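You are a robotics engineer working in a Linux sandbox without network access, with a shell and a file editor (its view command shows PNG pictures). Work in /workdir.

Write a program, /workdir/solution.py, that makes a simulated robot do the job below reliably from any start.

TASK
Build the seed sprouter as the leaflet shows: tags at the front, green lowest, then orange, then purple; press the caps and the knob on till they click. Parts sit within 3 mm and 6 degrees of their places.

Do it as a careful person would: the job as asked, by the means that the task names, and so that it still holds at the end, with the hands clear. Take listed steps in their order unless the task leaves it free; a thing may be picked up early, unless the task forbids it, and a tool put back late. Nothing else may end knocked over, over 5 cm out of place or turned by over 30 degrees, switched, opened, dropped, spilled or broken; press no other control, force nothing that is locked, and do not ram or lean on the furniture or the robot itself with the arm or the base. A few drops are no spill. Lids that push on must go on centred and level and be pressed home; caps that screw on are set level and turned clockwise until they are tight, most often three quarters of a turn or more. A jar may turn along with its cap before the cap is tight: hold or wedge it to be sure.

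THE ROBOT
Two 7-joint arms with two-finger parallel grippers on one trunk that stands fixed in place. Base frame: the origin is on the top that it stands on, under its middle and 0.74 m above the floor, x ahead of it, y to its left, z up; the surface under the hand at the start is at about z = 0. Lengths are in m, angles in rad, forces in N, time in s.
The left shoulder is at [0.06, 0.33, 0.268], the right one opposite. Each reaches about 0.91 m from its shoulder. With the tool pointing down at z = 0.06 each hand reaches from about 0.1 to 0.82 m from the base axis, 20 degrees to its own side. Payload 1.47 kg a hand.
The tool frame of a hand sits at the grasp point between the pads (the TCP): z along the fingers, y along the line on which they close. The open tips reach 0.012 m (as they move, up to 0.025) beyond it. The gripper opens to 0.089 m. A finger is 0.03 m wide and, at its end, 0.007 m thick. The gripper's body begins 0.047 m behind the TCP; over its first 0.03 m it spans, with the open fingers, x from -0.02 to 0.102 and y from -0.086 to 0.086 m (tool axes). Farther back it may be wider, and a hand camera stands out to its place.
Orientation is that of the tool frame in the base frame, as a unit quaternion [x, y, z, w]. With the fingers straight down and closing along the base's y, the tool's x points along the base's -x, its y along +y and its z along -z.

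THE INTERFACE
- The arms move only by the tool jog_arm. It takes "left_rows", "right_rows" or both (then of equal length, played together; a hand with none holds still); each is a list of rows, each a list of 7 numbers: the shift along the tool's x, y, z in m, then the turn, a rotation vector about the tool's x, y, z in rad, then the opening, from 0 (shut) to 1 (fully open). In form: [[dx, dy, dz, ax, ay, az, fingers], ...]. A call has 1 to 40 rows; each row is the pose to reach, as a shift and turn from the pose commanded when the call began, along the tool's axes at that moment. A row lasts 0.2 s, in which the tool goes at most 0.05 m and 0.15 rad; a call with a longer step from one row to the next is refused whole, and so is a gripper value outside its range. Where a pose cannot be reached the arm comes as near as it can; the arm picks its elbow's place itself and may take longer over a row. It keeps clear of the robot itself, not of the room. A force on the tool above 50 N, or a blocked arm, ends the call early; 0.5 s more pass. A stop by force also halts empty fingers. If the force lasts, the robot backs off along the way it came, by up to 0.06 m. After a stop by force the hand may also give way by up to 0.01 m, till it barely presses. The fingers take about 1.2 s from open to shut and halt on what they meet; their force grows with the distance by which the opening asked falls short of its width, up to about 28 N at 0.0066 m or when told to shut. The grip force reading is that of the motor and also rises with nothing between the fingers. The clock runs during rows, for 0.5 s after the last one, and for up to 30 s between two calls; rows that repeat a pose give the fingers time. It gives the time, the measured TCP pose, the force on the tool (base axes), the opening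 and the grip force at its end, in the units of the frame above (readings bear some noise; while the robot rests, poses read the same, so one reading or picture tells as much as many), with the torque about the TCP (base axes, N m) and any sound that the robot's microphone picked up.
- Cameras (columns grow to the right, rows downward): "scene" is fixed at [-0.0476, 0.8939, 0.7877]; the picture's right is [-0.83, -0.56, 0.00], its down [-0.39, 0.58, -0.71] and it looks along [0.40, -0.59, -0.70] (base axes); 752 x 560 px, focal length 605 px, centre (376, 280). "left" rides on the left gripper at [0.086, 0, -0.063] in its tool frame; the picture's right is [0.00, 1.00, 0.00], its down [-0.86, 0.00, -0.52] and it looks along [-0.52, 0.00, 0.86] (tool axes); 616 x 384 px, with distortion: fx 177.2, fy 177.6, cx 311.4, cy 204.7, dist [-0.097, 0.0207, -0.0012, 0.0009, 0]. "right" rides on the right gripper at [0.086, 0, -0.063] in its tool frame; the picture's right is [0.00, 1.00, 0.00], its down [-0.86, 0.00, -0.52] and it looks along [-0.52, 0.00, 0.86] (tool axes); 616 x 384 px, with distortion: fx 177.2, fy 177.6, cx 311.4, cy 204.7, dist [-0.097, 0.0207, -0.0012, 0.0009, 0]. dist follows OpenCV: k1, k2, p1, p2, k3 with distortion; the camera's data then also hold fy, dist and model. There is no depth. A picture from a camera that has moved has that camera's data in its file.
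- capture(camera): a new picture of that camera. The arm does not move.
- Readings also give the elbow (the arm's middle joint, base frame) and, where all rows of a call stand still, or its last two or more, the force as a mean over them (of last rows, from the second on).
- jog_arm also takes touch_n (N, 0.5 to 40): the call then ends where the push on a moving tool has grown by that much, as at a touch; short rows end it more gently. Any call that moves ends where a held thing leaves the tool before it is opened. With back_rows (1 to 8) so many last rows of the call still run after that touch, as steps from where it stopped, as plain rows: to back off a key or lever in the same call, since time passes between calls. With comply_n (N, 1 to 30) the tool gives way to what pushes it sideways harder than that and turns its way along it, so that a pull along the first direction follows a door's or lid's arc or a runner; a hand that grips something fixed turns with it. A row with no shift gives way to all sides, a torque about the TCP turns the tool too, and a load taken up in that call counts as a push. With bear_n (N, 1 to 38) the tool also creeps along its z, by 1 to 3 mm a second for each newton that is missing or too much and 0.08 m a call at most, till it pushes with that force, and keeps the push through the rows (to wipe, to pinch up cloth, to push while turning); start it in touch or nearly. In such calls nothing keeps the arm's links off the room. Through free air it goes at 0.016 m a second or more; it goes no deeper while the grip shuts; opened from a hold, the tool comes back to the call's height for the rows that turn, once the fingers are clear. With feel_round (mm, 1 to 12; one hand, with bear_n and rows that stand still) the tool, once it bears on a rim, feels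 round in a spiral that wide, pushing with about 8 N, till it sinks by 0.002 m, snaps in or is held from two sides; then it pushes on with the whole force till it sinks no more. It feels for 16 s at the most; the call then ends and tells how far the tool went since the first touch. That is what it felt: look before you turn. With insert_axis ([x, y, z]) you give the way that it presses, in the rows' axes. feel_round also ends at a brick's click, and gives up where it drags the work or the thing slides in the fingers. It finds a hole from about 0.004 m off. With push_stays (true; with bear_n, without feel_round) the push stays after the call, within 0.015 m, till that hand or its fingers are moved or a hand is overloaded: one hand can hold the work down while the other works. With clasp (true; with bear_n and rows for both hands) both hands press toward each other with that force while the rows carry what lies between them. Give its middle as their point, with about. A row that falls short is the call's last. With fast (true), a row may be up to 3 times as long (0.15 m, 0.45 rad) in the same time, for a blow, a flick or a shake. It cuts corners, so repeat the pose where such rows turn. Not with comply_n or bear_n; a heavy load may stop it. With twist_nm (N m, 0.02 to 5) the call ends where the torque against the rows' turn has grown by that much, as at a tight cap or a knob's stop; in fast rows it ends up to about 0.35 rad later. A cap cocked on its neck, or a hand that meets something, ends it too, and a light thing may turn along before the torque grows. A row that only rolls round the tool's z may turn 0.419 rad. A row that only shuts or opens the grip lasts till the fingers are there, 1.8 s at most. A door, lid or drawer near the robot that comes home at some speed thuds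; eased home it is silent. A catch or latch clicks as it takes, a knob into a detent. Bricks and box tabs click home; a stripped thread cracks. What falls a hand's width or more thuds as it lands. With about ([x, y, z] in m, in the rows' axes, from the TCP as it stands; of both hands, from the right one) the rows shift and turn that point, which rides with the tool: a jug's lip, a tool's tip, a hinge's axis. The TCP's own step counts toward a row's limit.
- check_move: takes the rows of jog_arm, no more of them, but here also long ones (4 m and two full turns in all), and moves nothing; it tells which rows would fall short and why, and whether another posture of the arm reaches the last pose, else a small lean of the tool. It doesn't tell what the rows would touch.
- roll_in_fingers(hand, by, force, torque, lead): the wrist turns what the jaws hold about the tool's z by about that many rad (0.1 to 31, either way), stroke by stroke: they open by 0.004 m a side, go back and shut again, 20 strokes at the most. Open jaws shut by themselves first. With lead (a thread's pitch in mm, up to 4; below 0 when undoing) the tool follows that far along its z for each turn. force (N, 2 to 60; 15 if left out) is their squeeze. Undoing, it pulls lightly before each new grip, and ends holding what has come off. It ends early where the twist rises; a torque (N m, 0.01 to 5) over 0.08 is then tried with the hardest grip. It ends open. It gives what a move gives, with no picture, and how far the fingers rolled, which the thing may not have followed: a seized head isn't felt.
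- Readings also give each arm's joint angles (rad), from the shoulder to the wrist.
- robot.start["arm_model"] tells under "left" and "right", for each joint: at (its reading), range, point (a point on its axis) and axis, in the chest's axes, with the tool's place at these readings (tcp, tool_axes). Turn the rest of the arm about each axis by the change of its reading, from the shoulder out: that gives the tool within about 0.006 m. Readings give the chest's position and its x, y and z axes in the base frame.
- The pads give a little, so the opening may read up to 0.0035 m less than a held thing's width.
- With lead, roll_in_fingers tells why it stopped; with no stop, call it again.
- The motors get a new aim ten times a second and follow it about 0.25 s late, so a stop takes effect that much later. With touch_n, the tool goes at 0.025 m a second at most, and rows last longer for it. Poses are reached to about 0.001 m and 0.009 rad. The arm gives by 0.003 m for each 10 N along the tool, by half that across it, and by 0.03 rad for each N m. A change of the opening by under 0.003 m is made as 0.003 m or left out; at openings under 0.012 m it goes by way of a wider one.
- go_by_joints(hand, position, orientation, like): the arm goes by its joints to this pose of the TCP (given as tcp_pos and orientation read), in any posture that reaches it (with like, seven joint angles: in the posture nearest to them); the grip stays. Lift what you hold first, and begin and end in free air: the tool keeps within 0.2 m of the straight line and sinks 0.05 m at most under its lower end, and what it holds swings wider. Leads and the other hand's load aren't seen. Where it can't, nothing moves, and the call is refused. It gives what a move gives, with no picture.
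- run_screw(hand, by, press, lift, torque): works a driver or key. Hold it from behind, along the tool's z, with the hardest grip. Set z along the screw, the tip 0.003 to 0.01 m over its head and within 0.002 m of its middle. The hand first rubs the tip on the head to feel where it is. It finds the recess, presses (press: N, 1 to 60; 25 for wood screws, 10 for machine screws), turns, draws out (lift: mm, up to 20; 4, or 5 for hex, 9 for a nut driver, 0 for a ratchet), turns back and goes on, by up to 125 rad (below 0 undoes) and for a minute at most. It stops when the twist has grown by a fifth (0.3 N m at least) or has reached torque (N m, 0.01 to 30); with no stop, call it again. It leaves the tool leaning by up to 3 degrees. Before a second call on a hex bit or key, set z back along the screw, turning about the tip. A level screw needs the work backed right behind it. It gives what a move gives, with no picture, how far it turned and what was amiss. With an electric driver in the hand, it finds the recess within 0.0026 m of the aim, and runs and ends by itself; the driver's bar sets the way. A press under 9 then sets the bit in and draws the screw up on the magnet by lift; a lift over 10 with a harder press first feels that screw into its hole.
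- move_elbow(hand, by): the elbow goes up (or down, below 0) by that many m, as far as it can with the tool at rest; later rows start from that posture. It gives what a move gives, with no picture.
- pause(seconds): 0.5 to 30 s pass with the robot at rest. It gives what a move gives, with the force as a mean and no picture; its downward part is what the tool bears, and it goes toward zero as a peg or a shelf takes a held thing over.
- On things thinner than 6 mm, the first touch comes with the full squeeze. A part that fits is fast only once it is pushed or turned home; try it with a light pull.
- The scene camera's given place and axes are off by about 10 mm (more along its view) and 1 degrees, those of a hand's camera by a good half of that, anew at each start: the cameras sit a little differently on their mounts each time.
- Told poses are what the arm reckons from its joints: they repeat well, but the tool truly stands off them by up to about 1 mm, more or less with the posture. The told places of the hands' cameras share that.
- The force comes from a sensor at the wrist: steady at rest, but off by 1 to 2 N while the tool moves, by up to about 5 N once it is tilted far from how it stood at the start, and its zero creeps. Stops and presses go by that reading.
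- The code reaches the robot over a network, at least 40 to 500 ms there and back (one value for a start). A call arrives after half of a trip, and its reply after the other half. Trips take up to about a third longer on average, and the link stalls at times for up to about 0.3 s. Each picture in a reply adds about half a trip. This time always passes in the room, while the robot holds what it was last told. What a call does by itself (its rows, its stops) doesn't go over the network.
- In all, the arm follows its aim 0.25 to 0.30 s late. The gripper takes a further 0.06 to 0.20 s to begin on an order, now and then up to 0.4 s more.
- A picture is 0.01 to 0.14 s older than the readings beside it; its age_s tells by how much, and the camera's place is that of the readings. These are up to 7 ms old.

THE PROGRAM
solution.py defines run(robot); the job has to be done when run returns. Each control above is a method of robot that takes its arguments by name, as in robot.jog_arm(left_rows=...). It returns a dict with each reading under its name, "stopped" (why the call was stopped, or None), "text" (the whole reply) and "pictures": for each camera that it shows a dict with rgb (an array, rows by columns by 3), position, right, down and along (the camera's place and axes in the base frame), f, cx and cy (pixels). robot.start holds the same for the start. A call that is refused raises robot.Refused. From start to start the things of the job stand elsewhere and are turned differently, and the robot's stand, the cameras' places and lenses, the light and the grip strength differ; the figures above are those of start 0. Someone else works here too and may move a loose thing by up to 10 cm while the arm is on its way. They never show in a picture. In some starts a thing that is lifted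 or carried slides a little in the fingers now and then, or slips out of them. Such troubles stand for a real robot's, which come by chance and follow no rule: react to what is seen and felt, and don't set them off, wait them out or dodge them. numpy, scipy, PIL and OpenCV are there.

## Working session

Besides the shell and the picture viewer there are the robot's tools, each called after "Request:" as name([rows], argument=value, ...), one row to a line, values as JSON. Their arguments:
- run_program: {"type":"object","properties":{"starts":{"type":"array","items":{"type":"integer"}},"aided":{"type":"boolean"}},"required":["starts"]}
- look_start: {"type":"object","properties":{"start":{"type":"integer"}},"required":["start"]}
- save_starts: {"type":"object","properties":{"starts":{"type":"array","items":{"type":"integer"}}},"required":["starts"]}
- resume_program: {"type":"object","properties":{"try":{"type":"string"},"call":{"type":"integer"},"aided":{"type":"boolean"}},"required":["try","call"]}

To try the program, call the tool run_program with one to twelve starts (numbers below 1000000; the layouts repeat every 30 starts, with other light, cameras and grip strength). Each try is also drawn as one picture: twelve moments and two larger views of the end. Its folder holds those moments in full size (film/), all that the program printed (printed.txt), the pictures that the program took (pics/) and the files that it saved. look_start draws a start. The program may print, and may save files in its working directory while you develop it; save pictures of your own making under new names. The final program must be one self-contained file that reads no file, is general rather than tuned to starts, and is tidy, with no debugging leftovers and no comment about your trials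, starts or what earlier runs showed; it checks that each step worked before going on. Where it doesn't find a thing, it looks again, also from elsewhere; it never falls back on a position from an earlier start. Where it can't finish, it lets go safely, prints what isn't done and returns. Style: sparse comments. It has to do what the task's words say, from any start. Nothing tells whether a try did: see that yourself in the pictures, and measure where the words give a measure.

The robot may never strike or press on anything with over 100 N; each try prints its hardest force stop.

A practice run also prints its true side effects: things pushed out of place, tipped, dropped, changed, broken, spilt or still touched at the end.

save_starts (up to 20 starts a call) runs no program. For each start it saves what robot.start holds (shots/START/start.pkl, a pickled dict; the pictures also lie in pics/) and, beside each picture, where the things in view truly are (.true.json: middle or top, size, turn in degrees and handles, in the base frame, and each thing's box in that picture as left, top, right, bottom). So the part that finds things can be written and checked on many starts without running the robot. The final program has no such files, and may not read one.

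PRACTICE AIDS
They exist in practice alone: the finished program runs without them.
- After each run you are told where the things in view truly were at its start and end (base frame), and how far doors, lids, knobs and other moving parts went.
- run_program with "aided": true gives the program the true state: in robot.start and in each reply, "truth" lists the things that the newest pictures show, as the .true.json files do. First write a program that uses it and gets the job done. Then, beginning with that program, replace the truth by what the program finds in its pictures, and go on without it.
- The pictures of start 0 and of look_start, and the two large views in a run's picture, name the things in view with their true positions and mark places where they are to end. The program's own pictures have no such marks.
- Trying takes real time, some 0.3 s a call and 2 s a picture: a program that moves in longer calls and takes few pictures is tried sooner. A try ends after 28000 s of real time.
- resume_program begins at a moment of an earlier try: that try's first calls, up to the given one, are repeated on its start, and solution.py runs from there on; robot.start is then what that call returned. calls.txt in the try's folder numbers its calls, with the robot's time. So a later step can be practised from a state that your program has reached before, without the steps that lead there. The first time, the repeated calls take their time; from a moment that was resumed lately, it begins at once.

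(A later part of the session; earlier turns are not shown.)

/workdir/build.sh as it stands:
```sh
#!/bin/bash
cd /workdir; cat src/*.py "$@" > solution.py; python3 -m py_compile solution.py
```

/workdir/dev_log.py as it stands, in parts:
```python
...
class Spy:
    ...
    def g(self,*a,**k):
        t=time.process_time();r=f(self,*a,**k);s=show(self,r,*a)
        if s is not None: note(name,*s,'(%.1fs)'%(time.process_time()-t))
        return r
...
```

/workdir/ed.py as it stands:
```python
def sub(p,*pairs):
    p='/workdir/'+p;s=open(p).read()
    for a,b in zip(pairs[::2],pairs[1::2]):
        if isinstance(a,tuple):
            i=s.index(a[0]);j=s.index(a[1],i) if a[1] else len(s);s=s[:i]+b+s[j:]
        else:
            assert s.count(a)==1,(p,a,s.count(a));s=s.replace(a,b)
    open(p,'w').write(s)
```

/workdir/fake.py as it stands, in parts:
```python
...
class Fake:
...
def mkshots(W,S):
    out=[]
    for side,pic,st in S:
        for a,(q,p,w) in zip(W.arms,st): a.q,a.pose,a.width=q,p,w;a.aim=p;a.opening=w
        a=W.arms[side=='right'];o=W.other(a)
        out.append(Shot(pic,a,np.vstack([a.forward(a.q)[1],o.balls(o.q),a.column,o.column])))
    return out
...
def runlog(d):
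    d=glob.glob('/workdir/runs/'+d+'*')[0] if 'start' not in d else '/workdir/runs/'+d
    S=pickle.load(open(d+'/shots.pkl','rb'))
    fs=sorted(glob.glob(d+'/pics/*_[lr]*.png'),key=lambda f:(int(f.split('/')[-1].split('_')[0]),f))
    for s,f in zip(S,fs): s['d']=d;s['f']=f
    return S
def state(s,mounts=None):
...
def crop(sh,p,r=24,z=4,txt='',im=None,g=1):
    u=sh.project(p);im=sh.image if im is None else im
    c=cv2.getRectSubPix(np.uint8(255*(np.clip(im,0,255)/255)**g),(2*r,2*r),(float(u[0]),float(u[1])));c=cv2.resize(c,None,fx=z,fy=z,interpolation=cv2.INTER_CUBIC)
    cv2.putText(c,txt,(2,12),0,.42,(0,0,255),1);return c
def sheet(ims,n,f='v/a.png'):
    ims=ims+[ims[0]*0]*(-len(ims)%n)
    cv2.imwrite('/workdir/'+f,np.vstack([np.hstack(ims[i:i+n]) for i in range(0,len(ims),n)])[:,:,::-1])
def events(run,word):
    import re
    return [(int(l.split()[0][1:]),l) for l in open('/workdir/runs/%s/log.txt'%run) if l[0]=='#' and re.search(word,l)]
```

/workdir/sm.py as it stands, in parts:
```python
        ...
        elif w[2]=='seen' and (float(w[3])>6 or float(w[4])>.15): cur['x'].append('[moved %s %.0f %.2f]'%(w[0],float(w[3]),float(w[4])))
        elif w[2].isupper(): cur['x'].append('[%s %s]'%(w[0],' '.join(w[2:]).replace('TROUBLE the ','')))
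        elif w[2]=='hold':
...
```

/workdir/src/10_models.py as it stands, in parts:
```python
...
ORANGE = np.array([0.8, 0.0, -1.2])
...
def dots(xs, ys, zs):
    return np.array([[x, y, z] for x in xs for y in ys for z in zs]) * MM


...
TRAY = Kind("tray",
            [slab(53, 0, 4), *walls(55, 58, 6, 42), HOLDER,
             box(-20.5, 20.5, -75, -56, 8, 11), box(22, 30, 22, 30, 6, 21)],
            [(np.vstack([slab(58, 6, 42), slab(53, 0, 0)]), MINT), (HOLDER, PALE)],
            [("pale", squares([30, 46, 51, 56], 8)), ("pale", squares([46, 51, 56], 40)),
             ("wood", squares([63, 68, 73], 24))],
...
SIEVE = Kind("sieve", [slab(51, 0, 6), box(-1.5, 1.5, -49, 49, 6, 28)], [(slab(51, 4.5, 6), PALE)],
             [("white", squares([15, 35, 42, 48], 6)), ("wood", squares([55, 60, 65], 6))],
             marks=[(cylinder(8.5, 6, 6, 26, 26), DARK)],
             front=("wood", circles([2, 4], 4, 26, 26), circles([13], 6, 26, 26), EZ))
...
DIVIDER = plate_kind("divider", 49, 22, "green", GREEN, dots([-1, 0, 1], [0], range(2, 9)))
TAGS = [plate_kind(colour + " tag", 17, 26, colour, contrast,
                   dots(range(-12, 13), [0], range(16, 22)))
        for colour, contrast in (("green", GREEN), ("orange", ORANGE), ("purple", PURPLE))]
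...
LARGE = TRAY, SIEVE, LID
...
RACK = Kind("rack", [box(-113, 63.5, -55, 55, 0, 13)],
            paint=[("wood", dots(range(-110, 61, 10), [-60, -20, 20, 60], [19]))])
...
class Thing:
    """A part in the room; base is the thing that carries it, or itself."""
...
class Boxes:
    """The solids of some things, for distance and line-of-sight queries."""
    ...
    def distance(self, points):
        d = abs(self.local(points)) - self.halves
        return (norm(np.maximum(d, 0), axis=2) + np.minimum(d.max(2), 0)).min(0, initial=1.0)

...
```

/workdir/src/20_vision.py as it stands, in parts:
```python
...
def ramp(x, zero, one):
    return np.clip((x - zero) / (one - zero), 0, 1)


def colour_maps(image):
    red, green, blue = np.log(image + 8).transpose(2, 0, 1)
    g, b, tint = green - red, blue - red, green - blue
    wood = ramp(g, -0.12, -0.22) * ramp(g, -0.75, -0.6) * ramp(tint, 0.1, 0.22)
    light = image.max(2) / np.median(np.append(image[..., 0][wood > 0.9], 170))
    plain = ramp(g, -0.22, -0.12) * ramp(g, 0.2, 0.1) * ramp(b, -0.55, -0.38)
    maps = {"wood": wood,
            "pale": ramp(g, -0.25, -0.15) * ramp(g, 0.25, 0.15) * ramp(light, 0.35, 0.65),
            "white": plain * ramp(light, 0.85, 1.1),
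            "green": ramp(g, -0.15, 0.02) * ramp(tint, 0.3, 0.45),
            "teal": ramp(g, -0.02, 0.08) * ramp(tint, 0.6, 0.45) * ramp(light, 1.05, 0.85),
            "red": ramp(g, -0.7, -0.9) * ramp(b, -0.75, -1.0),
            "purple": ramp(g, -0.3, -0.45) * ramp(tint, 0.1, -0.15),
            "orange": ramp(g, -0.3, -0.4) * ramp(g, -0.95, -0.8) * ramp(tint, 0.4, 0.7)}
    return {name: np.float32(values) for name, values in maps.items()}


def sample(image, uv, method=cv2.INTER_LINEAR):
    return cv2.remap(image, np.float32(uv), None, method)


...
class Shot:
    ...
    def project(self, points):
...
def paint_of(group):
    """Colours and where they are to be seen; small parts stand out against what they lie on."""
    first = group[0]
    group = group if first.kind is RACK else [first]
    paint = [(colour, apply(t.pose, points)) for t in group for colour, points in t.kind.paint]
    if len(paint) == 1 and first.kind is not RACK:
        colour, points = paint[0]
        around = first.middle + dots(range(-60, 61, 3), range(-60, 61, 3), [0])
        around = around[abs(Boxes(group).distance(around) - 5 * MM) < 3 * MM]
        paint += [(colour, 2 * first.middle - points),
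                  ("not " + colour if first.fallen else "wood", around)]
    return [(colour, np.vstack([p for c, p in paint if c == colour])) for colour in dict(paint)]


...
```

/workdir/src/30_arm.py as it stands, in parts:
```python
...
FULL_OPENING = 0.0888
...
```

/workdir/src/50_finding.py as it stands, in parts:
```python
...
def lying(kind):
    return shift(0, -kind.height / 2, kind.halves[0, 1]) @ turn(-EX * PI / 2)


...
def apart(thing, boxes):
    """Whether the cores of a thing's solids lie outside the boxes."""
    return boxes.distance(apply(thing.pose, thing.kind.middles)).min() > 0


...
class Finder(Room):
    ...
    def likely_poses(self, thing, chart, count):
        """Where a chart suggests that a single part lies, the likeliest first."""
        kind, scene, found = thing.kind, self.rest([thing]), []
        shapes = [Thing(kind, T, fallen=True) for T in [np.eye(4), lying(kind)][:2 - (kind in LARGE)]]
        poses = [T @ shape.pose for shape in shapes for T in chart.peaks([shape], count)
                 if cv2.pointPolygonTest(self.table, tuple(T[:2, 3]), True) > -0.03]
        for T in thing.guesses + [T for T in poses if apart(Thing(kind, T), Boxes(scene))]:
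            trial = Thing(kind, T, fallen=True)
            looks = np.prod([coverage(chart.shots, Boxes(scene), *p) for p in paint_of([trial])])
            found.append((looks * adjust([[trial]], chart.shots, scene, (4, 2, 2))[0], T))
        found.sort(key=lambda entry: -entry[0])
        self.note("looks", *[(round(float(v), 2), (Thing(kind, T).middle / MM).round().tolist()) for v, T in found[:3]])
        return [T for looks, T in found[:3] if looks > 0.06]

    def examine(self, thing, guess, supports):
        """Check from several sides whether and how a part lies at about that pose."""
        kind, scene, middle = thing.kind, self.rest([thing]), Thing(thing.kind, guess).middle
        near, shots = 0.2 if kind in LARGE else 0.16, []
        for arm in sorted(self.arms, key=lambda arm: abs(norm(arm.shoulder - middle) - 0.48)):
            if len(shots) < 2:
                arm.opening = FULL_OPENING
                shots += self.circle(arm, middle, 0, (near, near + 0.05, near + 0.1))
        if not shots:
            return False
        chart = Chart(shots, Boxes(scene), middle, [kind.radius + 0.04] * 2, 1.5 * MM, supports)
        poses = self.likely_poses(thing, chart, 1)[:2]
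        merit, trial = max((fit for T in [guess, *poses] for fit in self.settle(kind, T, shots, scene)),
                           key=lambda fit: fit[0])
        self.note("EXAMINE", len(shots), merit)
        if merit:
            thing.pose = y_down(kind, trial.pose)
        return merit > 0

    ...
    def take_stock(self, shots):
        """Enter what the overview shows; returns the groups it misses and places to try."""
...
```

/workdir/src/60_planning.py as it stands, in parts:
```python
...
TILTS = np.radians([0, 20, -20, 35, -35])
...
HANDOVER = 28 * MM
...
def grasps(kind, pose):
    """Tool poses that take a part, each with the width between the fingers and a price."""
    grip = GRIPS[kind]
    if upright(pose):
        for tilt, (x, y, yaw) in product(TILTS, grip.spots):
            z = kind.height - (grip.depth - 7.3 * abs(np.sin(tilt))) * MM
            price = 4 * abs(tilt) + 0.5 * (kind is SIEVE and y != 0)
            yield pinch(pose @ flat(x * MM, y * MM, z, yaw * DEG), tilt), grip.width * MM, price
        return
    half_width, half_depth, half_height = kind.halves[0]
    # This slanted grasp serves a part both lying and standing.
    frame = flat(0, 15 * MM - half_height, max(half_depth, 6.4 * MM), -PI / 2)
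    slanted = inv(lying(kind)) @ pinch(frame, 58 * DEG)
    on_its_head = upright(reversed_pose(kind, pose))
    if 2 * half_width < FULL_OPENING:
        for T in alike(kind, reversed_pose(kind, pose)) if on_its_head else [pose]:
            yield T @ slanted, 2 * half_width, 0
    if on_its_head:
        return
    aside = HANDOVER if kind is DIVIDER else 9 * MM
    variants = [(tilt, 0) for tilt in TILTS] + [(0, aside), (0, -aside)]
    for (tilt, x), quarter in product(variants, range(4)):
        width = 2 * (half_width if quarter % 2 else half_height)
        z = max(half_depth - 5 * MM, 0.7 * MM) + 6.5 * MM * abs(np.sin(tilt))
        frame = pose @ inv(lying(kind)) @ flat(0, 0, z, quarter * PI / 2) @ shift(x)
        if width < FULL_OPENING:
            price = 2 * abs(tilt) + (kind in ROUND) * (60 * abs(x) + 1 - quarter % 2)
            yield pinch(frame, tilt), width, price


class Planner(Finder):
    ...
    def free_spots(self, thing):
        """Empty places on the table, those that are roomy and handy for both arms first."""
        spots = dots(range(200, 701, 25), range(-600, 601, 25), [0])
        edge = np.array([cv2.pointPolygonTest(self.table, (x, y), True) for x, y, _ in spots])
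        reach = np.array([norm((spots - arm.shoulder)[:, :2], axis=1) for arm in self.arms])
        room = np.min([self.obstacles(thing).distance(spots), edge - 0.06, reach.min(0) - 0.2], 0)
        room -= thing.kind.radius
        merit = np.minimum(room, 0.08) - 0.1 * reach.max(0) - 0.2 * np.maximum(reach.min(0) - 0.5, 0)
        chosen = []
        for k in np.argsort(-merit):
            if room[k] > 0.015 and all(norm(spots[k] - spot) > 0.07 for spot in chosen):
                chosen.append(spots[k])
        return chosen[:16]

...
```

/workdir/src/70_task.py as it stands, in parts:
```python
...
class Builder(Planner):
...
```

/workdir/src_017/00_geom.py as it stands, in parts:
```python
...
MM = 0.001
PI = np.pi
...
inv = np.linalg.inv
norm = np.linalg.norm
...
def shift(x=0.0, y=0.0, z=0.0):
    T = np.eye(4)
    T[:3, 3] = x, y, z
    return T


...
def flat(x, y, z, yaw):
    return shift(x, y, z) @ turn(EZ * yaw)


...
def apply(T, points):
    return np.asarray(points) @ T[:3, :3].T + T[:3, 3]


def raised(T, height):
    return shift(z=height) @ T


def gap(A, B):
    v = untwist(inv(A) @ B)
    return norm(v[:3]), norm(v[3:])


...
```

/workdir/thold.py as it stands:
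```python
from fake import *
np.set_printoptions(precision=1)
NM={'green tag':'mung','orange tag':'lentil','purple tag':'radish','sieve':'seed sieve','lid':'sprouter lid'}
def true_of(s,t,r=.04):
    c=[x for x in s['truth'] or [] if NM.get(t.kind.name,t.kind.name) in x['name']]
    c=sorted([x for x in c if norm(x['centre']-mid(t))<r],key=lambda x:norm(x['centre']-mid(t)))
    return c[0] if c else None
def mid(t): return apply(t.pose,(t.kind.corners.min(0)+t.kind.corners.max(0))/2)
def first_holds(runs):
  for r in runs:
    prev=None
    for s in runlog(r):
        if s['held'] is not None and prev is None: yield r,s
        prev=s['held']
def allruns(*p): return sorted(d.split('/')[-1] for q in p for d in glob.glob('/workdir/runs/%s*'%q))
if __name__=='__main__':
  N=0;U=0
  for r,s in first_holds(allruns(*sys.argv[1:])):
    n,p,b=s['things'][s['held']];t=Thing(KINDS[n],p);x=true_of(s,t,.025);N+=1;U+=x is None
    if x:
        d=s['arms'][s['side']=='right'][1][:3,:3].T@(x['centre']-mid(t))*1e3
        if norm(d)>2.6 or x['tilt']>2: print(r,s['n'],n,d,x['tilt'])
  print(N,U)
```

View /workdir/v/a.png

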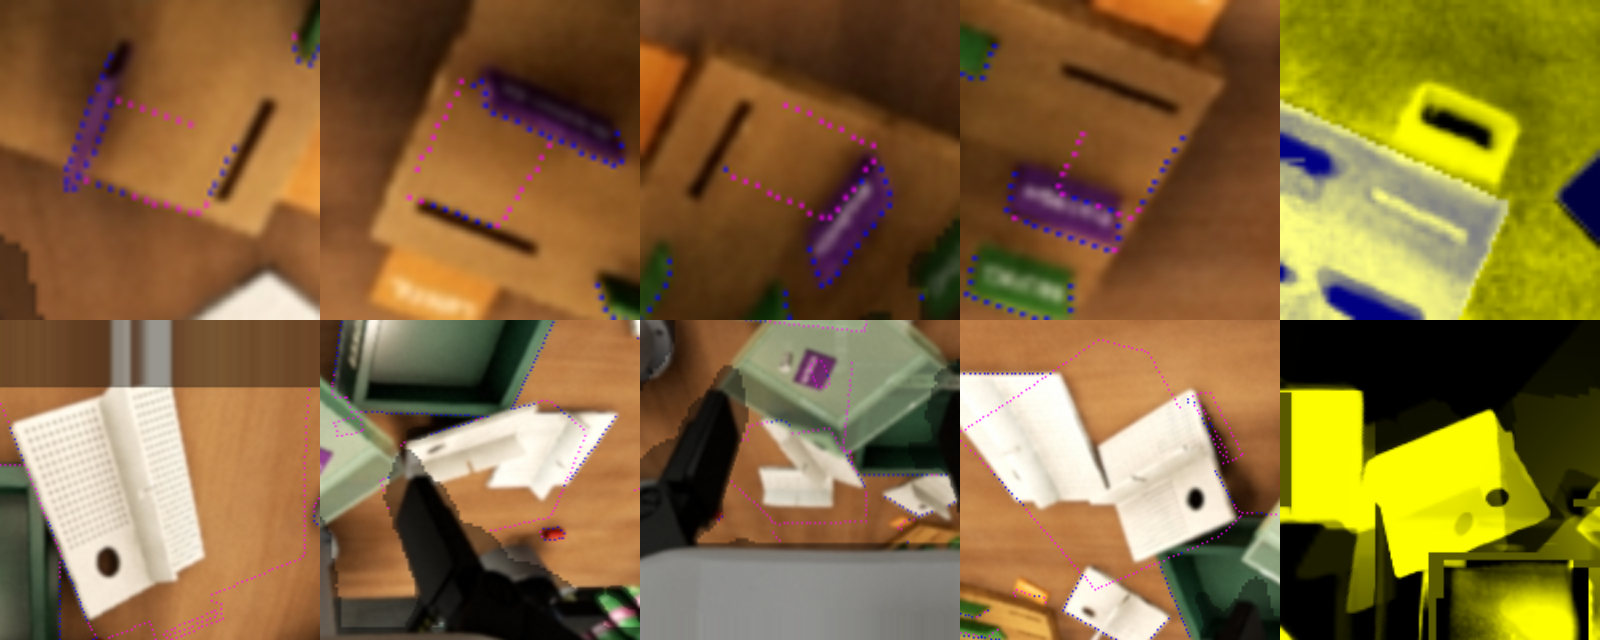

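```bash
cd /workdir && cat > t.py <<'E'
from texam import *
ims=[];im2=[]
def om(image):
    red, green, blue = np.log(image + 8).transpose(2, 0, 1);g,b=green-red,blue-red
    s=image@ORANGE/(image[...,0]+8)**.35
    return ramp(g,-.28,-.36)*ramp(green-blue,.4,.6)*ramp(s/np.float32(1),12.5,16),s
L=[(r,events(r,'rate rack')[0][0]) for r in allruns('016_start5','016_start6','017') if events(r,'rate rack')]+[('021_start11',n) for n in (54,58,60,77,108,191,231)]
for r,n in L:
    W,sh=state(at(runlog(r),n));k=[t for t in W.things if t.kind is RACK][0];p=apply(k.pose,[-.087,-.04,.02]);m,s=om(sh.image)
    f=lambda P:np.median(sample(np.float32(s),sh.project(apply(k.pose,P)[None])))
    print(r,n,'rack %.1f table %.1f'%(f(dots(range(-100,50,10),[-20,20],[13])),f(dots(range(-100,50,10),[-80,80],[0]))),'max %.1f'%cv2.getRectSubPix(np.float32(s),(40,40),tuple(map(float,sh.project(p)))).max())
    ims.append(crop(sh,p,45,2));im2.append(crop(sh,p,45,2,im=np.dstack([m*255]*3)))
sheet(ims[:8]+im2[:8]+ims[8:]+im2[8:],8)
E
python3 t.py
```

```text
016_start5 225 rack 6.8 table 8.1 max 19.9
016_start6 216 rack 9.8 table 7.5 max 17.8
017_start11 233 rack 8.1 table 9.4 max 15.5
017_start12 229 rack 10.4 table 9.2 max 18.2
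017_start13 218 rack 9.5 table 8.2 max 16.7
017_start14 212 rack 10.1 table 7.6 max 19.7
017_start16 222 rack 9.7 table 8.5 max 21.1
017_start7 205 rack 9.9 table 8.4 max 16.8
017_start8 182 rack 10.8 table 8.6 max 20.9
021_start11 54 rack 10.3 table 9.5 max 17.4
021_start11 58 rack 10.5 table 8.4 max 18.6
021_start11 60 rack 9.4 table 8.8 max 20.0
021_start11 77 rack 10.5 table 9.8 max 18.1
021_start11 108 rack 10.7 table 9.2 max 17.7
021_start11 191 rack 12.3 table 8.1 max 14.6
021_start11 231 rack 0.0 table 0.0 max 17.1
```

View /workdir/v/a.png

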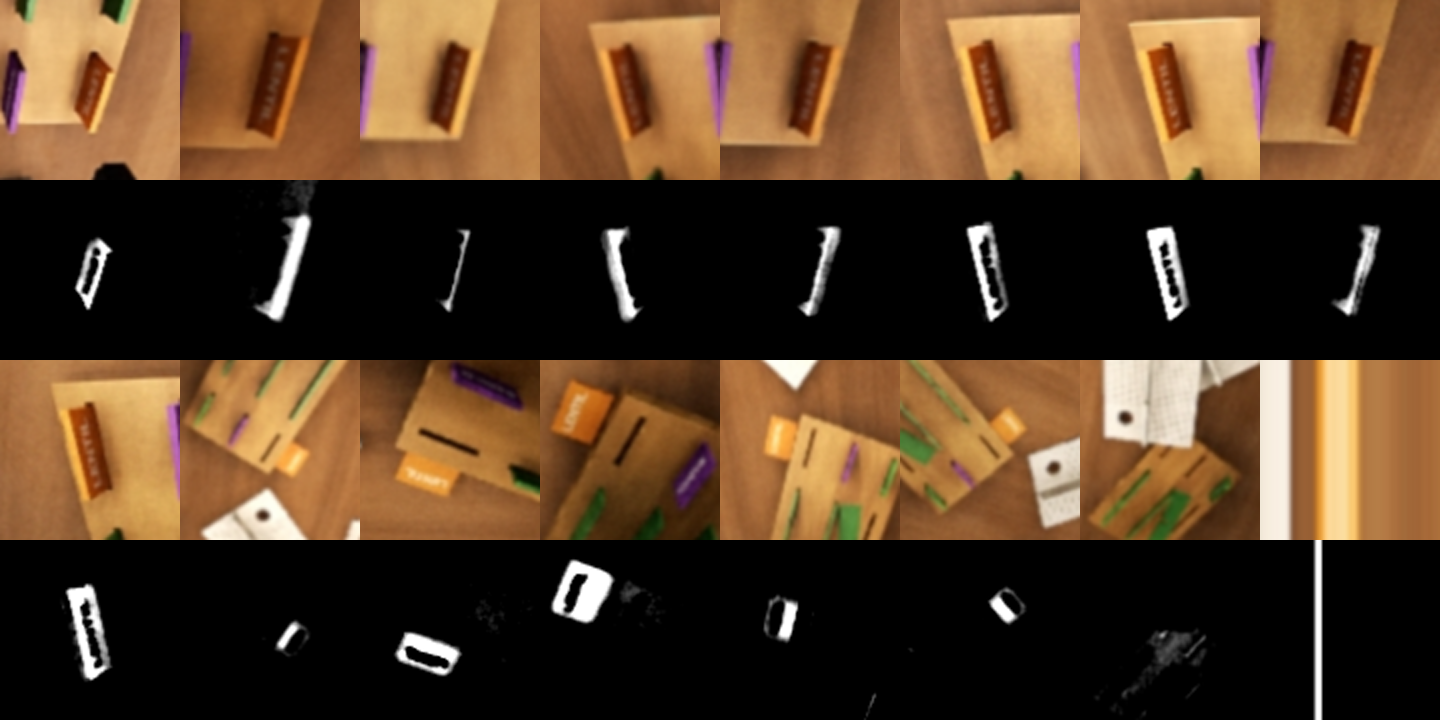

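```bash
cd /workdir && python3 - <<'E'
from ed import sub
sub('src/20_vision.py',
'''"orange": ramp(g, -0.3, -0.4) * ramp(g, -0.95, -0.8) * ramp(tint, 0.4, 0.7)}''','''"orange": cv2.morphologyEx(orange, cv2.MORPH_CLOSE, np.ones((7, 7)))}''',
'''    maps = {"wood"''','''    orange = ramp(tint, 0.4, 0.6) * ramp(image @ ORANGE / np.exp(0.35 * red), 11, 14.5)
    maps = {"wood"''',
'''    group = group if first.kind is RACK else [first]
''','''    # From afar, the orange tag cannot be told from the rack's wood.
    group = [t for t in group if t.kind is not TAGS[1]] if first.kind is RACK else [first]
''',
'''        paint += [(colour, 2 * first.middle - points),
                  ("not " + colour if first.fallen else "wood", around)]
''','''        paint += [(colour, 2 * first.middle - points),
                  ("not " + colour if first.fallen else "wood", around)]
''')
sub('src/50_finding.py',
'''        for T in thing.guesses + [T for T in poses if apart(Thing(kind, T), Boxes(scene))]:
''','''        twins = [t.middle for t in scene if t.kind is kind]
        poses = [T for T in poses if all(norm(Thing(kind, T).middle - m) > 0.012 for m in twins)]
        for T in thing.guesses + poses:
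''',
'''        poses = self.likely_poses(thing, chart, 1)[:2]
''','''        poses = self.likely_poses(thing, chart, 1)[:2]
        if kind in LARGE:
            lifted = (raised(guess, z) for z in np.arange(0.02, 0.2, 5 * MM))
            poses += [T for T in lifted if Boxes(scene).distance(apply(T, kind.points)).min() > 0][:1]
''')
sub('src/60_planning.py',
('    aside = HANDOVER','        if width < FULL_OPENING:\n            price'),'''    aside = HANDOVER if kind is DIVIDER else min(half_width + 1.7 * MM, 15 * MM)
    variants = [(tilt, 0) for tilt in (*TILTS, 0.9, -0.9)] + [(0, aside), (0, -aside)]
    for y, (tilt, x), quarter in product((0, 4 * MM, -4 * MM), variants, range(4)):
        width = 2 * (half_width if quarter % 2 else half_height)
        z = max(half_depth - 5 * MM, 0.7 * MM) + 6.8 * MM * abs(np.sin(tilt))
        frame = pose @ inv(lying(kind)) @ flat(0, 0, z, quarter * PI / 2) @ shift(x, y)
''',
'price = 2 * abs(tilt) + (kind','price = 2 * abs(tilt) + 200 * abs(y) + (kind',
'edge - 0.06, reach.min(0) - 0.2], 0)\n        room -= thing.kind.radius\n','edge - 0.04], 0) - thing.kind.radius\n        room = np.minimum(room, reach.min(0) - 0.21)\n')
E
python3 texam.py 021 62 85 154 177 478 & cat tstock.py; wait
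```

```text
from fake import *
def check(W,s):
    T=truth(s);out=[]
    for t in W.things:
        if t.kind in (TRAY,SIEVE,BASIN):
            c=[x for x in T if t.kind.name in x['name']]
            if not c: continue
            x=min(c,key=lambda x:norm(x['pose'][:2,3]-t.pose[:2,3]))
            out.append('%s %.1f %.0f'%(t.kind.name[:2],norm(x['pose'][:2,3]-t.pose[:2,3])*1e3,wrap(yaw_of(x['pose'])-yaw_of(t.pose))/DEG))
    return out
if __name__=='__main__':
  for s in [int(a) for a in sys.argv[1:]]:
    W=Finder(Fake(s));shots=mkshots(W,pickle.load(open(glob.glob(f'runs/00[89]_start{s}/survey.pkl')[0],'rb')))
    m=W.take_stock(shots);print(s,[g[0].kind.name for g in m[0]],check(W,s),flush=True)
62 orange tag cand 0 3 True [1.1] tilt 90 (array([-0.5, -0.2, -0.5]), 90) 3s
   takes 40 cost 1.4 right [-2.8  0.  40.3] [350. -75.   0.]
85 divider cand 0 3 True [1.1] tilt 90 (array([ 0.2, -0.5, -0.5]), 90) 4s
   takes 29 cost 0.4 right [-28.   11.   24.2] [360.   0. 220.]
154 cap cand 0 3 True [0.9] tilt 90 (array([-0.6, -0. ,  0.3]), 88) 2s
   takes 0 no way to take the cap 16
177 purple tag cand 0 3 True [1.] tilt 90 (array([-0.5,  0.4, -0.5]), 90) 4s
   takes 8 cost 2.9 left [ 0.  -9.  24.2] [336.3 -81.5   1.5]
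478 tray cand 0 3 True [0.5] tilt 0 (array([-0.1, -0. ,  2. ]), 2) 7s
   takes 29 cost 0.8 right [ -0.  -56.5  45. ] [ 575. -275.    0.]
```

```bash
cd /workdir && cat > tstock2.py <<'E'
from thold import *
def go(r):
    S=runlog(r);W=Builder(Fake(int(r.split('start')[1])));W.note=lambda *a:0
    shots=mkshots(W,[(s['side'],dict(s['pic'],rgb=cv2.imread(s['f'])[:,:,::-1].copy()),s['arms']) for s in S[:10]])
    m=W.take_stock(shots)[0];ref=[s for s in S if s['table'] is not None][0]['things']
    bad=[(t.kind.name,(t.middle*1e3).round()) for t in W.things if min(norm(Thing(t.kind,p).middle-t.middle)+(.05*gap(p,t.pose)[1] if t.kind in(TRAY,SIEVE) else 0) for n,p,b in ref if n==t.kind.name)>.008]
    return r,[g[0].kind.name for g in m],bad
if __name__=='__main__':
    import multiprocessing as mp;cv2.setNumThreads(1)
    with mp.Pool(2) as p:
        for o in p.imap(go,allruns(*sys.argv[1:])): print(*o)
E
OMP_NUM_THREADS=1 python3 tstock2.py 016 017; ./build.sh dev_log.py dev_resume.py; grep study_basin runs/017_start16/log.txt | cut -c1-20; sed -n 38,44p runs/017_start16/calls.txt
```

```text
016_start2 [] []
016_start3 [] []
016_start5 [] []
016_start6 [] []
017_start10 [] []
017_start11 [] []
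017_start12 [] []
017_start13 [] []
017_start14 [] []
017_start16 [] []
017_start7 [] []
017_start8 [] []
#42 t120 study_basin
38 113.7 s jog_arm
39 114.0 s capture
40 118.1 s jog_arm
41 120.1 s go_by_joints
42 120.4 s capture
43 130.4 s jog_arm
44 131.6 s jog_arm
```

```bash
cd /workdir && ./build.sh dev_log.py && python3 - <<'E'
from ed import sub
sub('sm.py',"        elif w[2].isupper():","""        elif w[2] in('FELL','EXAMINE'): cur['x'].append('x' if w[2]=='EXAMINE' else '')
        elif w[2]=='find_part':
            v=re.findall(r'-?\\d+',l.split('find_part')[1]);cur['x'].append('[found z%s t%s'%(v[2],v[3])+(' e%d t%s]'%(max(abs(int(x)) for x in v[4:7]),v[7]) if 'err' in l else ']'))
        elif w[2].isupper():""")
E
```

```text
(no output)
```

Request:
run_program(starts=[0,4,9,15,17,18,19,20,29], aided=true)

```text
start 0: the program ran to its end; ended at 1282 s after 538 calls; force stops 0; side effects: none; picture: runs/022_start0/film.png
truly, at the start (base frame, m): sprouter basin middle [0.382, 0.185, 0.023], turned -173.0 degrees; sprouting tray middle [0.248, 0.37, 0.021], turned -93.0 degrees; seed sieve middle [0.26, 0.033, 0.014], turned -96.0 degrees; sieve divider middle [0.386, -0.23, 0.017], turned -72.0 degrees; mung tag middle [0.434, -0.122, 0.019], turned -72.0 degrees; sprouting tray middle [0.417, 0.385, 0.021], turned -180.0 degrees; seed sieve middle [0.425, 0.017, 0.014], turned -96.0 degrees; sieve divider middle [0.424, -0.217, 0.017], turned -72.0 degrees; lentil tag middle [0.359, -0.147, 0.019], turned -72.0 degrees; seed sieve middle [0.197, -0.127, 0.014], turned -104.0 degrees; sieve divider middle [0.462, -0.205, 0.017], turned -72.0 degrees; radish tag middle [0.397, -0.135, 0.019], turned -72.0 degrees;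 sprouting tray middle [0.233, 0.563, 0.021], turned -90.0 degrees; sprouter lid middle [0.42, 0.595, 0.013], turned 66.0 degrees; siphon cap middle [0.236, 0.219, 0.008], turned -57.0 degrees; siphon cap middle [0.218, 0.152, 0.008], turned 169.0 degrees
truly, at the end (base frame, m): sprouter basin middle [0.382, 0.185, 0.023], turned -173.0 degrees; sprouting tray middle [0.382, 0.196, 0.095], turned -173.0 degrees; seed sieve middle [0.383, 0.184, 0.092], turned -173.0 degrees; sieve divider middle [0.384, 0.184, 0.13], turned 6.0 degrees; mung tag middle [0.374, 0.262, 0.064], turned 7.0 degrees; sprouting tray middle [0.381, 0.197, 0.06], turned -173.0 degrees; seed sieve middle [0.383, 0.185, 0.057], turned -173.0 degrees; lentil tag middle [0.374, 0.261, 0.099], turned 7.0 degrees; seed sieve middle [0.384, 0.183, 0.127], turned -173.0 degrees; radish tag middle [0.375, 0.261, 0.134], turned 7.0 degrees; sprouting tray middle [0.382, 0.196, 0.13], turned -173.0 degrees; sprouter lid middle [0.383, 0.184, 0.157], turned -173.0 degrees; siphon cap middle [0.361, 0.155, 0.126], turned -56.0 degrees; siphon cap middle [0.36, 0.155, 0.091], turned 117.0 degrees; lid knob middle [0.383, 0.184, 0.167], turned 88.0 degrees; leaflet middle [0.597, 0.23, 0.133], turned -91.0 degrees
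The sprouter is built.

start 4: the program ran to its end; ended at 1375 s after 617 calls; force stops 0; side effects: none; picture: runs/022_start4/film.png
truly, at the start (base frame, m): sprouter basin middle [0.348, -0.018, 0.023], turned -91.0 degrees; sprouting tray middle [0.126, 0.182, 0.021], turned -176.0 degrees; seed sieve middle [0.257, -0.168, 0.014], turned -91.0 degrees; sieve divider middle [0.483, -0.366, 0.017], turned -111.0 degrees; mung tag middle [0.589, -0.314, 0.019], turned -111.0 degrees; sprouting tray middle [0.384, 0.164, 0.021], turned -173.0 degrees; seed sieve middle [0.4, -0.182, 0.014], turned -88.0 degrees; sieve divider middle [0.52, -0.381, 0.017], turned -111.0 degrees; lentil tag middle [0.514, -0.285, 0.019], turned -111.0 degrees; seed sieve middle [0.248, -0.35, 0.014], turned -88.0 degrees; sieve divider middle [0.558, -0.395, 0.017], turned -111.0 degrees; radish tag middle [0.552, -0.3, 0.019], turned -111.0 degrees; sprouting tray middle [0.256, 0.387, 0.021], turned -68.0 degrees; sprouter lid middle [0.518, 0.398, 0.013], turned 83.0 degrees; siphon cap middle [0.117, -0.102, 0.008], turned -122.0 degrees; siphon cap middle [0.179, -0.04, 0.008], turned -81.0 degrees
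truly, at the end (base frame, m): sprouter basin middle [0.32, -0.006, 0.023], turned -91.0 degrees; sprouting tray middle [0.308, -0.005, 0.095], turned -92.0 degrees; seed sieve middle [0.321, -0.006, 0.057], turned -91.0 degrees; mung tag middle [0.243, -0.004, 0.064], turned 89.0 degrees; sprouting tray middle [0.308, -0.005, 0.06], turned -91.0 degrees; seed sieve middle [0.321, -0.006, 0.092], turned -92.0 degrees; lentil tag middle [0.243, -0.004, 0.099], turned 88.0 degrees; seed sieve middle [0.321, -0.006, 0.127], turned -91.0 degrees; radish tag middle [0.243, -0.004, 0.134], turned 88.0 degrees; sprouting tray middle [0.309, -0.006, 0.13], turned -92.0 degrees; sprouter lid middle [0.321, -0.006, 0.157], turned -92.0 degrees; lid knob middle [0.321, -0.006, 0.167], turned -124.0 degrees; slotted parts board middle [0.529, -0.357, 0.007], turned -111.0 degrees
The sprouter is built.

start 9: the program ran to its end; ended at 1457 s after 610 calls; force stops 0; side effects: none; picture: runs/022_start9/film.png
truly, at the start (base frame, m): sprouter basin middle [0.38, 0.185, 0.023], turned 91.0 degrees; sprouting tray middle [0.282, 0.373, 0.021], turned 180.0 degrees; seed sieve middle [0.239, 0.052, 0.014], turned -91.0 degrees; sieve divider middle [0.373, -0.15, 0.017], turned -108.0 degrees; mung tag middle [0.476, -0.092, 0.019], turned -108.0 degrees; sprouting tray middle [0.433, 0.37, 0.021], turned -86.0 degrees; seed sieve middle [0.383, 0.032, 0.014], turned -86.0 degrees; sieve divider middle [0.411, -0.162, 0.017], turned -108.0 degrees; lentil tag middle [0.4, -0.067, 0.019], turned -108.0 degrees; seed sieve middle [0.193, -0.114, 0.014], turned -53.0 degrees; sieve divider middle [0.449, -0.174, 0.017], turned -108.0 degrees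; radish tag middle [0.438, -0.079, 0.019], turned -108.0 degrees; sprouting tray middle [0.166, 0.593, 0.021], turned -37.0 degrees; sprouter lid middle [0.415, 0.548, 0.013], turned -143.0 degrees; siphon cap middle [0.241, 0.193, 0.008], turned 51.0 degrees; siphon cap middle [0.186, 0.151, 0.008], turned -143.0 degrees
truly, at the end (base frame, m): sprouter basin middle [0.38, 0.185, 0.023], turned 91.0 degrees; sprouting tray middle [0.392, 0.185, 0.095], turned 91.0 degrees; seed sieve middle [0.379, 0.185, 0.092], turned 92.0 degrees; sieve divider middle [0.38, 0.186, 0.06], turned 91.0 degrees; mung tag middle [0.457, 0.187, 0.064], turned 91.0 degrees; sprouting tray middle [0.392, 0.185, 0.06], turned 91.0 degrees; seed sieve middle [0.38, 0.186, 0.057], turned 91.0 degrees; lentil tag middle [0.458, 0.186, 0.099], turned 91.0 degrees; seed sieve middle [0.378, 0.183, 0.127], turned 91.0 degrees; radish tag middle [0.456, 0.185, 0.134], turned 91.0 degrees; sprouting tray middle [0.391, 0.184, 0.13], turned 91.0 degrees; sprouter lid middle [0.378, 0.183, 0.157], turned -89.0 degrees; lid knob middle [0.205, -0.008, 0.012], turned 29.0 degrees
Stopped: row 1 steps farther than a row can; nothing moved. Not done: knob.

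start 15: the program ran to its end; ended at 1093 s after 506 calls; force stops 0; side effects: none; picture: runs/022_start15/film.png
truly, at the start (base frame, m): sprouter basin middle [0.405, -0.256, 0.023], turned 173.0 degrees; sprouting tray middle [0.279, -0.076, 0.021], turned 86.0 degrees; seed sieve middle [0.322, -0.424, 0.014], turned 74.0 degrees; sieve divider middle [0.425, -0.62, 0.017], turned -90.0 degrees; mung tag middle [0.505, -0.533, 0.019], turned -90.0 degrees; sprouting tray middle [0.45, -0.067, 0.021], turned -86.0 degrees; seed sieve middle [0.67, -0.583, 0.014], turned 72.0 degrees; sieve divider middle [0.465, -0.62, 0.017], turned -90.0 degrees; lentil tag middle [0.425, -0.533, 0.019], turned -90.0 degrees; seed sieve middle [0.279, -0.577, 0.014], turned -93.0 degrees; sieve divider middle [0.505, -0.62, 0.017], turned -90.0 degrees; radish tag middle [0.465, -0.533, 0.019], turned -90.0 degrees; sprouting tray middle [0.276, 0.148, 0.021], turned 5.0 degrees; sprouter lid middle [0.531, 0.123, 0.013], turned -177.0 degrees; siphon cap middle [0.29, -0.314, 0.008], turned -29.0 degrees; siphon cap middle [0.382, 0.118, 0.008], turned -121.0 degrees
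truly, at the end (base frame, m): sprouter basin middle [0.405, -0.256, 0.023], turned 173.0 degrees; sprouting tray middle [0.407, -0.243, 0.095], turned 173.0 degrees; seed sieve middle [0.406, -0.256, 0.057], turned 173.0 degrees; sieve divider middle [0.406, -0.256, 0.06], turned -7.0 degrees; mung tag middle [0.414, -0.178, 0.064], turned 173.0 degrees; sprouting tray middle [0.406, -0.243, 0.06], turned 173.0 degrees; seed sieve middle [0.405, -0.256, 0.127], turned 173.0 degrees; sieve divider middle [0.406, -0.256, 0.095], turned -6.0 degrees; lentil tag middle [0.414, -0.178, 0.099], turned 173.0 degrees; seed sieve middle [0.406, -0.256, 0.092], turned 173.0 degrees; sieve divider middle [0.405, -0.256, 0.13], turned 173.0 degrees; radish tag middle [0.414, -0.178, 0.134], turned -7.0 degrees; sprouting tray middle [0.406, -0.244, 0.13], turned 173.0 degrees; sprouter lid middle [0.404, -0.256, 0.157], turned -7.0 degrees; siphon cap middle [0.376, -0.279, 0.056], turned 99.0 degrees; siphon cap middle [0.376, -0.278, 0.091], turned 107.0 degrees
The sprouter is built.

start 17: the program ran to its end; ended at 1122 s after 511 calls; force stops 0; side effects: none; picture: runs/022_start17/film.png
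truly, at the start (base frame, m): sprouter basin middle [0.431, -0.254, 0.023], turned 24.0 degrees; sprouting tray middle [0.298, -0.061, 0.021], turned -89.0 degrees; seed sieve middle [0.262, -0.422, 0.014], turned 98.0 degrees; sieve divider middle [0.477, -0.628, 0.017], turned -69.0 degrees; mung tag middle [0.521, -0.518, 0.019], turned -69.0 degrees; sprouting tray middle [0.47, -0.05, 0.021], turned -96.0 degrees; seed sieve middle [0.476, -0.418, 0.014], turned -91.0 degrees; sieve divider middle [0.515, -0.613, 0.017], turned -69.0 degrees; lentil tag middle [0.446, -0.547, 0.019], turned -69.0 degrees; seed sieve middle [0.228, -0.568, 0.014], turned -108.0 degrees; sieve divider middle [0.552, -0.599, 0.017], turned -69.0 degrees; radish tag middle [0.483, -0.532, 0.019], turned -69.0 degrees; sprouting tray middle [0.198, 0.121, 0.021], turned -42.0 degrees; sprouter lid middle [0.51, 0.139, 0.013], turned 13.0 degrees; siphon cap middle [0.35, -0.383, 0.008], turned -70.0 degrees; siphon cap middle [0.23, -0.268, 0.008], turned 137.0 degrees
truly, at the end (base frame, m): sprouter basin middle [0.431, -0.254, 0.023], turned 24.0 degrees; sprouting tray middle [0.435, -0.265, 0.095], turned 24.0 degrees; seed sieve middle [0.43, -0.254, 0.092], turned 24.0 degrees; sieve divider middle [0.43, -0.254, 0.13], turned 23.0 degrees; mung tag middle [0.463, -0.325, 0.064], turned 24.0 degrees; sprouting tray middle [0.436, -0.265, 0.06], turned 24.0 degrees; seed sieve middle [0.431, -0.254, 0.057], turned 24.0 degrees; sieve divider middle [0.43, -0.254, 0.095], turned 24.0 degrees; lentil tag middle [0.462, -0.324, 0.099], turned 24.0 degrees; seed sieve middle [0.43, -0.254, 0.127], turned 24.0 degrees; sieve divider middle [0.431, -0.254, 0.06], turned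 23.0 degrees; radish tag middle [0.461, -0.325, 0.134], turned 24.0 degrees; sprouting tray middle [0.435, -0.265, 0.13], turned 24.0 degrees; sprouter lid middle [0.429, -0.254, 0.157], turned 24.0 degrees; siphon cap middle [0.444, -0.22, 0.056], turned -1.0 degrees; siphon cap middle [0.443, -0.22, 0.126], turned -67.0 degrees
The sprouter is built.

start 18: the program ran to its end; ended at 1313 s after 569 calls; force stops 0; side effects: none; picture: runs/022_start18/film.png
truly, at the start (base frame, m): sprouter basin middle [0.322, -0.048, 0.023], turned -7.0 degrees; sprouting tray middle [0.22, 0.191, 0.021], turned 90.0 degrees; seed sieve middle [0.104, -0.15, 0.014], turned 27.0 degrees; sieve divider middle [0.401, -0.457, 0.017], turned -67.0 degrees; mung tag middle [0.441, -0.346, 0.019], turned -67.0 degrees; sprouting tray middle [0.388, 0.125, 0.021], turned -90.0 degrees; seed sieve middle [0.374, -0.206, 0.014], turned -99.0 degrees; sieve divider middle [0.438, -0.442, 0.017], turned -67.0 degrees; lentil tag middle [0.367, -0.377, 0.019], turned -67.0 degrees; seed sieve middle [0.233, -0.367, 0.014], turned -97.0 degrees; sieve divider middle [0.474, -0.426, 0.017], turned -67.0 degrees; radish tag middle [0.404, -0.361, 0.019], turned -67.0 degrees; sprouting tray middle [0.273, 0.357, 0.021], turned -48.0 degrees; sprouter lid middle [0.554, 0.272, 0.013], turned 93.0 degrees; siphon cap middle [0.261, -0.265, 0.008], turned -90.0 degrees; siphon cap middle [0.259, -0.19, 0.008], turned -98.0 degrees
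truly, at the end (base frame, m): sprouter basin middle [0.322, -0.048, 0.023], turned -7.0 degrees; sprouting tray middle [0.32, -0.06, 0.095], turned -7.0 degrees; seed sieve middle [0.322, -0.047, 0.092], turned -7.0 degrees; mung tag middle [0.312, -0.125, 0.064], turned -7.0 degrees; sprouting tray middle [0.32, -0.06, 0.06], turned -7.0 degrees; seed sieve middle [0.323, -0.048, 0.057], turned -7.0 degrees; lentil tag middle [0.312, -0.125, 0.099], turned -7.0 degrees; seed sieve middle [0.321, -0.047, 0.127], turned -7.0 degrees; radish tag middle [0.312, -0.125, 0.134], turned -7.0 degrees; sprouting tray middle [0.319, -0.06, 0.13], turned -7.0 degrees; sprouter lid middle [0.321, -0.047, 0.157], turned 83.0 degrees; lid knob middle [0.321, -0.047, 0.167], turned 125.0 degrees; slotted parts board middle [0.428, -0.418, 0.007], turned -67.0 degrees
The sprouter is built.

start 19: the program ran to its end; ended at 381 s after 124 calls; force stops 0; side effects: none; picture: runs/022_start19/film.png
truly, at the start (base frame, m): sprouter basin middle [0.388, 0.095, 0.023], turned -49.0 degrees; sprouting tray middle [0.323, 0.276, 0.021], turned 138.0 degrees; seed sieve middle [0.229, 0.033, 0.014], turned -127.0 degrees; sieve divider middle [0.142, -0.216, 0.017], turned -126.0 degrees; mung tag middle [0.258, -0.193, 0.019], turned -126.0 degrees; sprouting tray middle [0.543, 0.164, 0.021], turned -138.0 degrees; seed sieve middle [0.294, -0.088, 0.014], turned -128.0 degrees; sieve divider middle [0.174, -0.24, 0.017], turned -126.0 degrees; lentil tag middle [0.193, -0.146, 0.019], turned -126.0 degrees; seed sieve middle [0.089, 0.094, 0.014], turned -154.0 degrees; sieve divider middle [0.206, -0.263, 0.017], turned -126.0 degrees; radish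 tag middle [0.225, -0.169, 0.019], turned -126.0 degrees; sprouting tray middle [0.466, 0.467, 0.021], turned -63.0 degrees; sprouter lid middle [0.683, 0.439, 0.013], turned -147.0 degrees; siphon cap middle [0.421, -0.049, 0.008], turned -58.0 degrees; siphon cap middle [0.653, 0.189, 0.008], turned 164.0 degrees
truly, at the end (base frame, m): sprouter basin middle [0.388, 0.095, 0.023], turned -49.0 degrees; sprouting tray middle [0.323, 0.276, 0.021], turned 138.0 degrees; seed sieve middle [0.229, 0.033, 0.014], turned -127.0 degrees; sieve divider middle [0.142, -0.216, 0.017], turned -126.0 degrees; mung tag middle [0.258, -0.193, 0.019], turned -126.0 degrees; sprouting tray middle [0.543, 0.164, 0.021], turned -138.0 degrees; seed sieve middle [0.294, -0.088, 0.014], turned -128.0 degrees; sieve divider middle [0.174, -0.24, 0.017], turned -126.0 degrees; lentil tag middle [0.193, -0.146, 0.019], turned -126.0 degrees; seed sieve middle [0.089, 0.094, 0.014], turned -154.0 degrees; sieve divider middle [0.206, -0.263, 0.017], turned -126.0 degrees; radish tag middle [0.225, -0.169, 0.019], turned -126.0 degrees; sprouting tray middle [0.466, 0.467, 0.021], turned -63.0 degrees; sprouter lid middle [0.683, 0.439, 0.013], turned -147.0 degrees; siphon cap middle [0.474, -0.024, 0.007], turned 164.0 degrees; siphon cap middle [0.653, 0.189, 0.008], turned 164.0 degrees
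Stopped: the cap is nowhere to be seen. Not done: tray, sieve, cap, green tag, divider, tray, sieve, cap, orange tag, divider, tray, sieve, cap, purple tag, divider, lid, knob.

start 20: the program ran to its end; ended at 1531 s after 616 calls; force stops 0; side effects: none; picture: runs/022_start20/film.png
truly, at the start (base frame, m): sprouter basin middle [0.41, -0.05, 0.023], turned -90.0 degrees; sprouting tray middle [0.236, 0.116, 0.021], turned -109.0 degrees; seed sieve middle [0.162, -0.186, 0.014], turned -61.0 degrees; sieve divider middle [0.52, -0.438, 0.017], turned -88.0 degrees; mung tag middle [0.596, -0.348, 0.019], turned -88.0 degrees; sprouting tray middle [0.489, 0.121, 0.021], turned -89.0 degrees; seed sieve middle [0.506, -0.197, 0.014], turned -93.0 degrees; sieve divider middle [0.559, -0.436, 0.017], turned -88.0 degrees; lentil tag middle [0.516, -0.351, 0.019], turned -88.0 degrees; seed sieve middle [0.312, -0.311, 0.014], turned -75.0 degrees; sieve divider middle [0.599, -0.435, 0.017], turned -88.0 degrees; radish tag middle [0.556, -0.349, 0.019], turned -88.0 degrees; sprouting tray middle [0.347, 0.337, 0.021], turned -20.0 degrees; sprouter lid middle [0.511, 0.27, 0.013], turned 93.0 degrees; siphon cap middle [0.284, -0.034, 0.008], turned 117.0 degrees; siphon cap middle [0.331, -0.155, 0.008], turned -142.0 degrees
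truly, at the end (base frame, m): sprouter basin middle [0.41, -0.05, 0.023], turned -90.0 degrees; sprouting tray middle [0.399, -0.051, 0.095], turned -90.0 degrees; seed sieve middle [0.412, -0.051, 0.127], turned -90.0 degrees; mung tag middle [0.333, -0.05, 0.064], turned -90.0 degrees; sprouting tray middle [0.398, -0.051, 0.06], turned -90.0 degrees; seed sieve middle [0.41, -0.05, 0.057], turned -90.0 degrees; lentil tag middle [0.333, -0.051, 0.099], turned -90.0 degrees; seed sieve middle [0.411, -0.052, 0.092], turned -90.0 degrees; radish tag middle [0.334, -0.05, 0.134], turned -90.0 degrees; sprouting tray middle [0.399, -0.051, 0.13], turned -90.0 degrees; sprouter lid middle [0.412, -0.05, 0.157], turned 0.0 degrees; siphon cap middle [0.438, -0.077, 0.126], turned 146.0 degrees; lid knob middle [0.412, -0.05, 0.167], turned -42.0 degrees; slotted parts board middle [0.558, -0.411, 0.007], turned -88.0 degrees
The sprouter is built.

start 29: the program ran to its end; ended at 4251 s after 1890 calls; force stops 0; side effects: none; picture: runs/022_start29/film.png
truly, at the start (base frame, m): sprouter basin middle [0.5, -0.06, 0.023], turned 180.0 degrees; sprouting tray middle [0.641, 0.132, 0.021], turned -165.0 degrees; seed sieve middle [0.369, 0.191, 0.014], turned 55.0 degrees; sieve divider middle [0.169, -0.064, 0.017], turned 173.0 degrees; mung tag middle [0.246, -0.153, 0.019], turned 173.0 degrees; sprouting tray middle [0.711, -0.07, 0.021], turned -154.0 degrees; seed sieve middle [0.171, -0.245, 0.014], turned 86.0 degrees; sieve divider middle [0.165, -0.103, 0.017], turned 173.0 degrees; lentil tag middle [0.256, -0.074, 0.019], turned 173.0 degrees; seed sieve middle [0.182, 0.047, 0.014], turned -157.0 degrees; sieve divider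 middle [0.16, -0.143, 0.017], turned 173.0 degrees; radish tag middle [0.251, -0.114, 0.019], turned 173.0 degrees; sprouting tray middle [0.83, 0.153, 0.021], turned 92.0 degrees; sprouter lid middle [0.872, -0.161, 0.013], turned 1.0 degrees; siphon cap middle [0.355, 0.011, 0.008], turned -107.0 degrees; siphon cap middle [0.443, -0.168, 0.008], turned -164.0 degrees
truly, at the end (base frame, m): sprouter basin middle [0.5, -0.06, 0.023], turned 180.0 degrees; sprouting tray middle [0.5, -0.047, 0.095], turned 180.0 degrees; seed sieve middle [0.5, -0.06, 0.057], turned 180.0 degrees; mung tag middle [0.501, 0.018, 0.064], turned 0.0 degrees; sprouting tray middle [0.5, -0.047, 0.06], turned 180.0 degrees; seed sieve middle [0.2, 0.05, 0.014], turned -120.0 degrees; sieve divider middle [0.501, -0.06, 0.095], turned 180.0 degrees; lentil tag middle [0.501, 0.018, 0.099], turned 0.0 degrees; seed sieve middle [0.501, -0.06, 0.092], turned 180.0 degrees; sieve divider middle [0.16, -0.144, 0.017], turned 173.0 degrees; radish tag middle [0.251, -0.115, 0.019], turned 173.0 degrees; sprouting tray middle [0.513, -0.06, 0.13], turned 90.0 degrees; sprouter lid middle [0.872, -0.161, 0.013], turned 1.0 degrees; siphon cap middle [0.299, 0.075, 0.012], turned 62.0 degrees; siphon cap middle [0.474, -0.086, 0.091], turned -98.0 degrees; lid knob middle [0.445, 0.08, 0.012], turned -37.0 degrees
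Stopped: the sieve could not be brought to its seat. Not done: sieve, cap, purple tag, divider, lid, knob.
```

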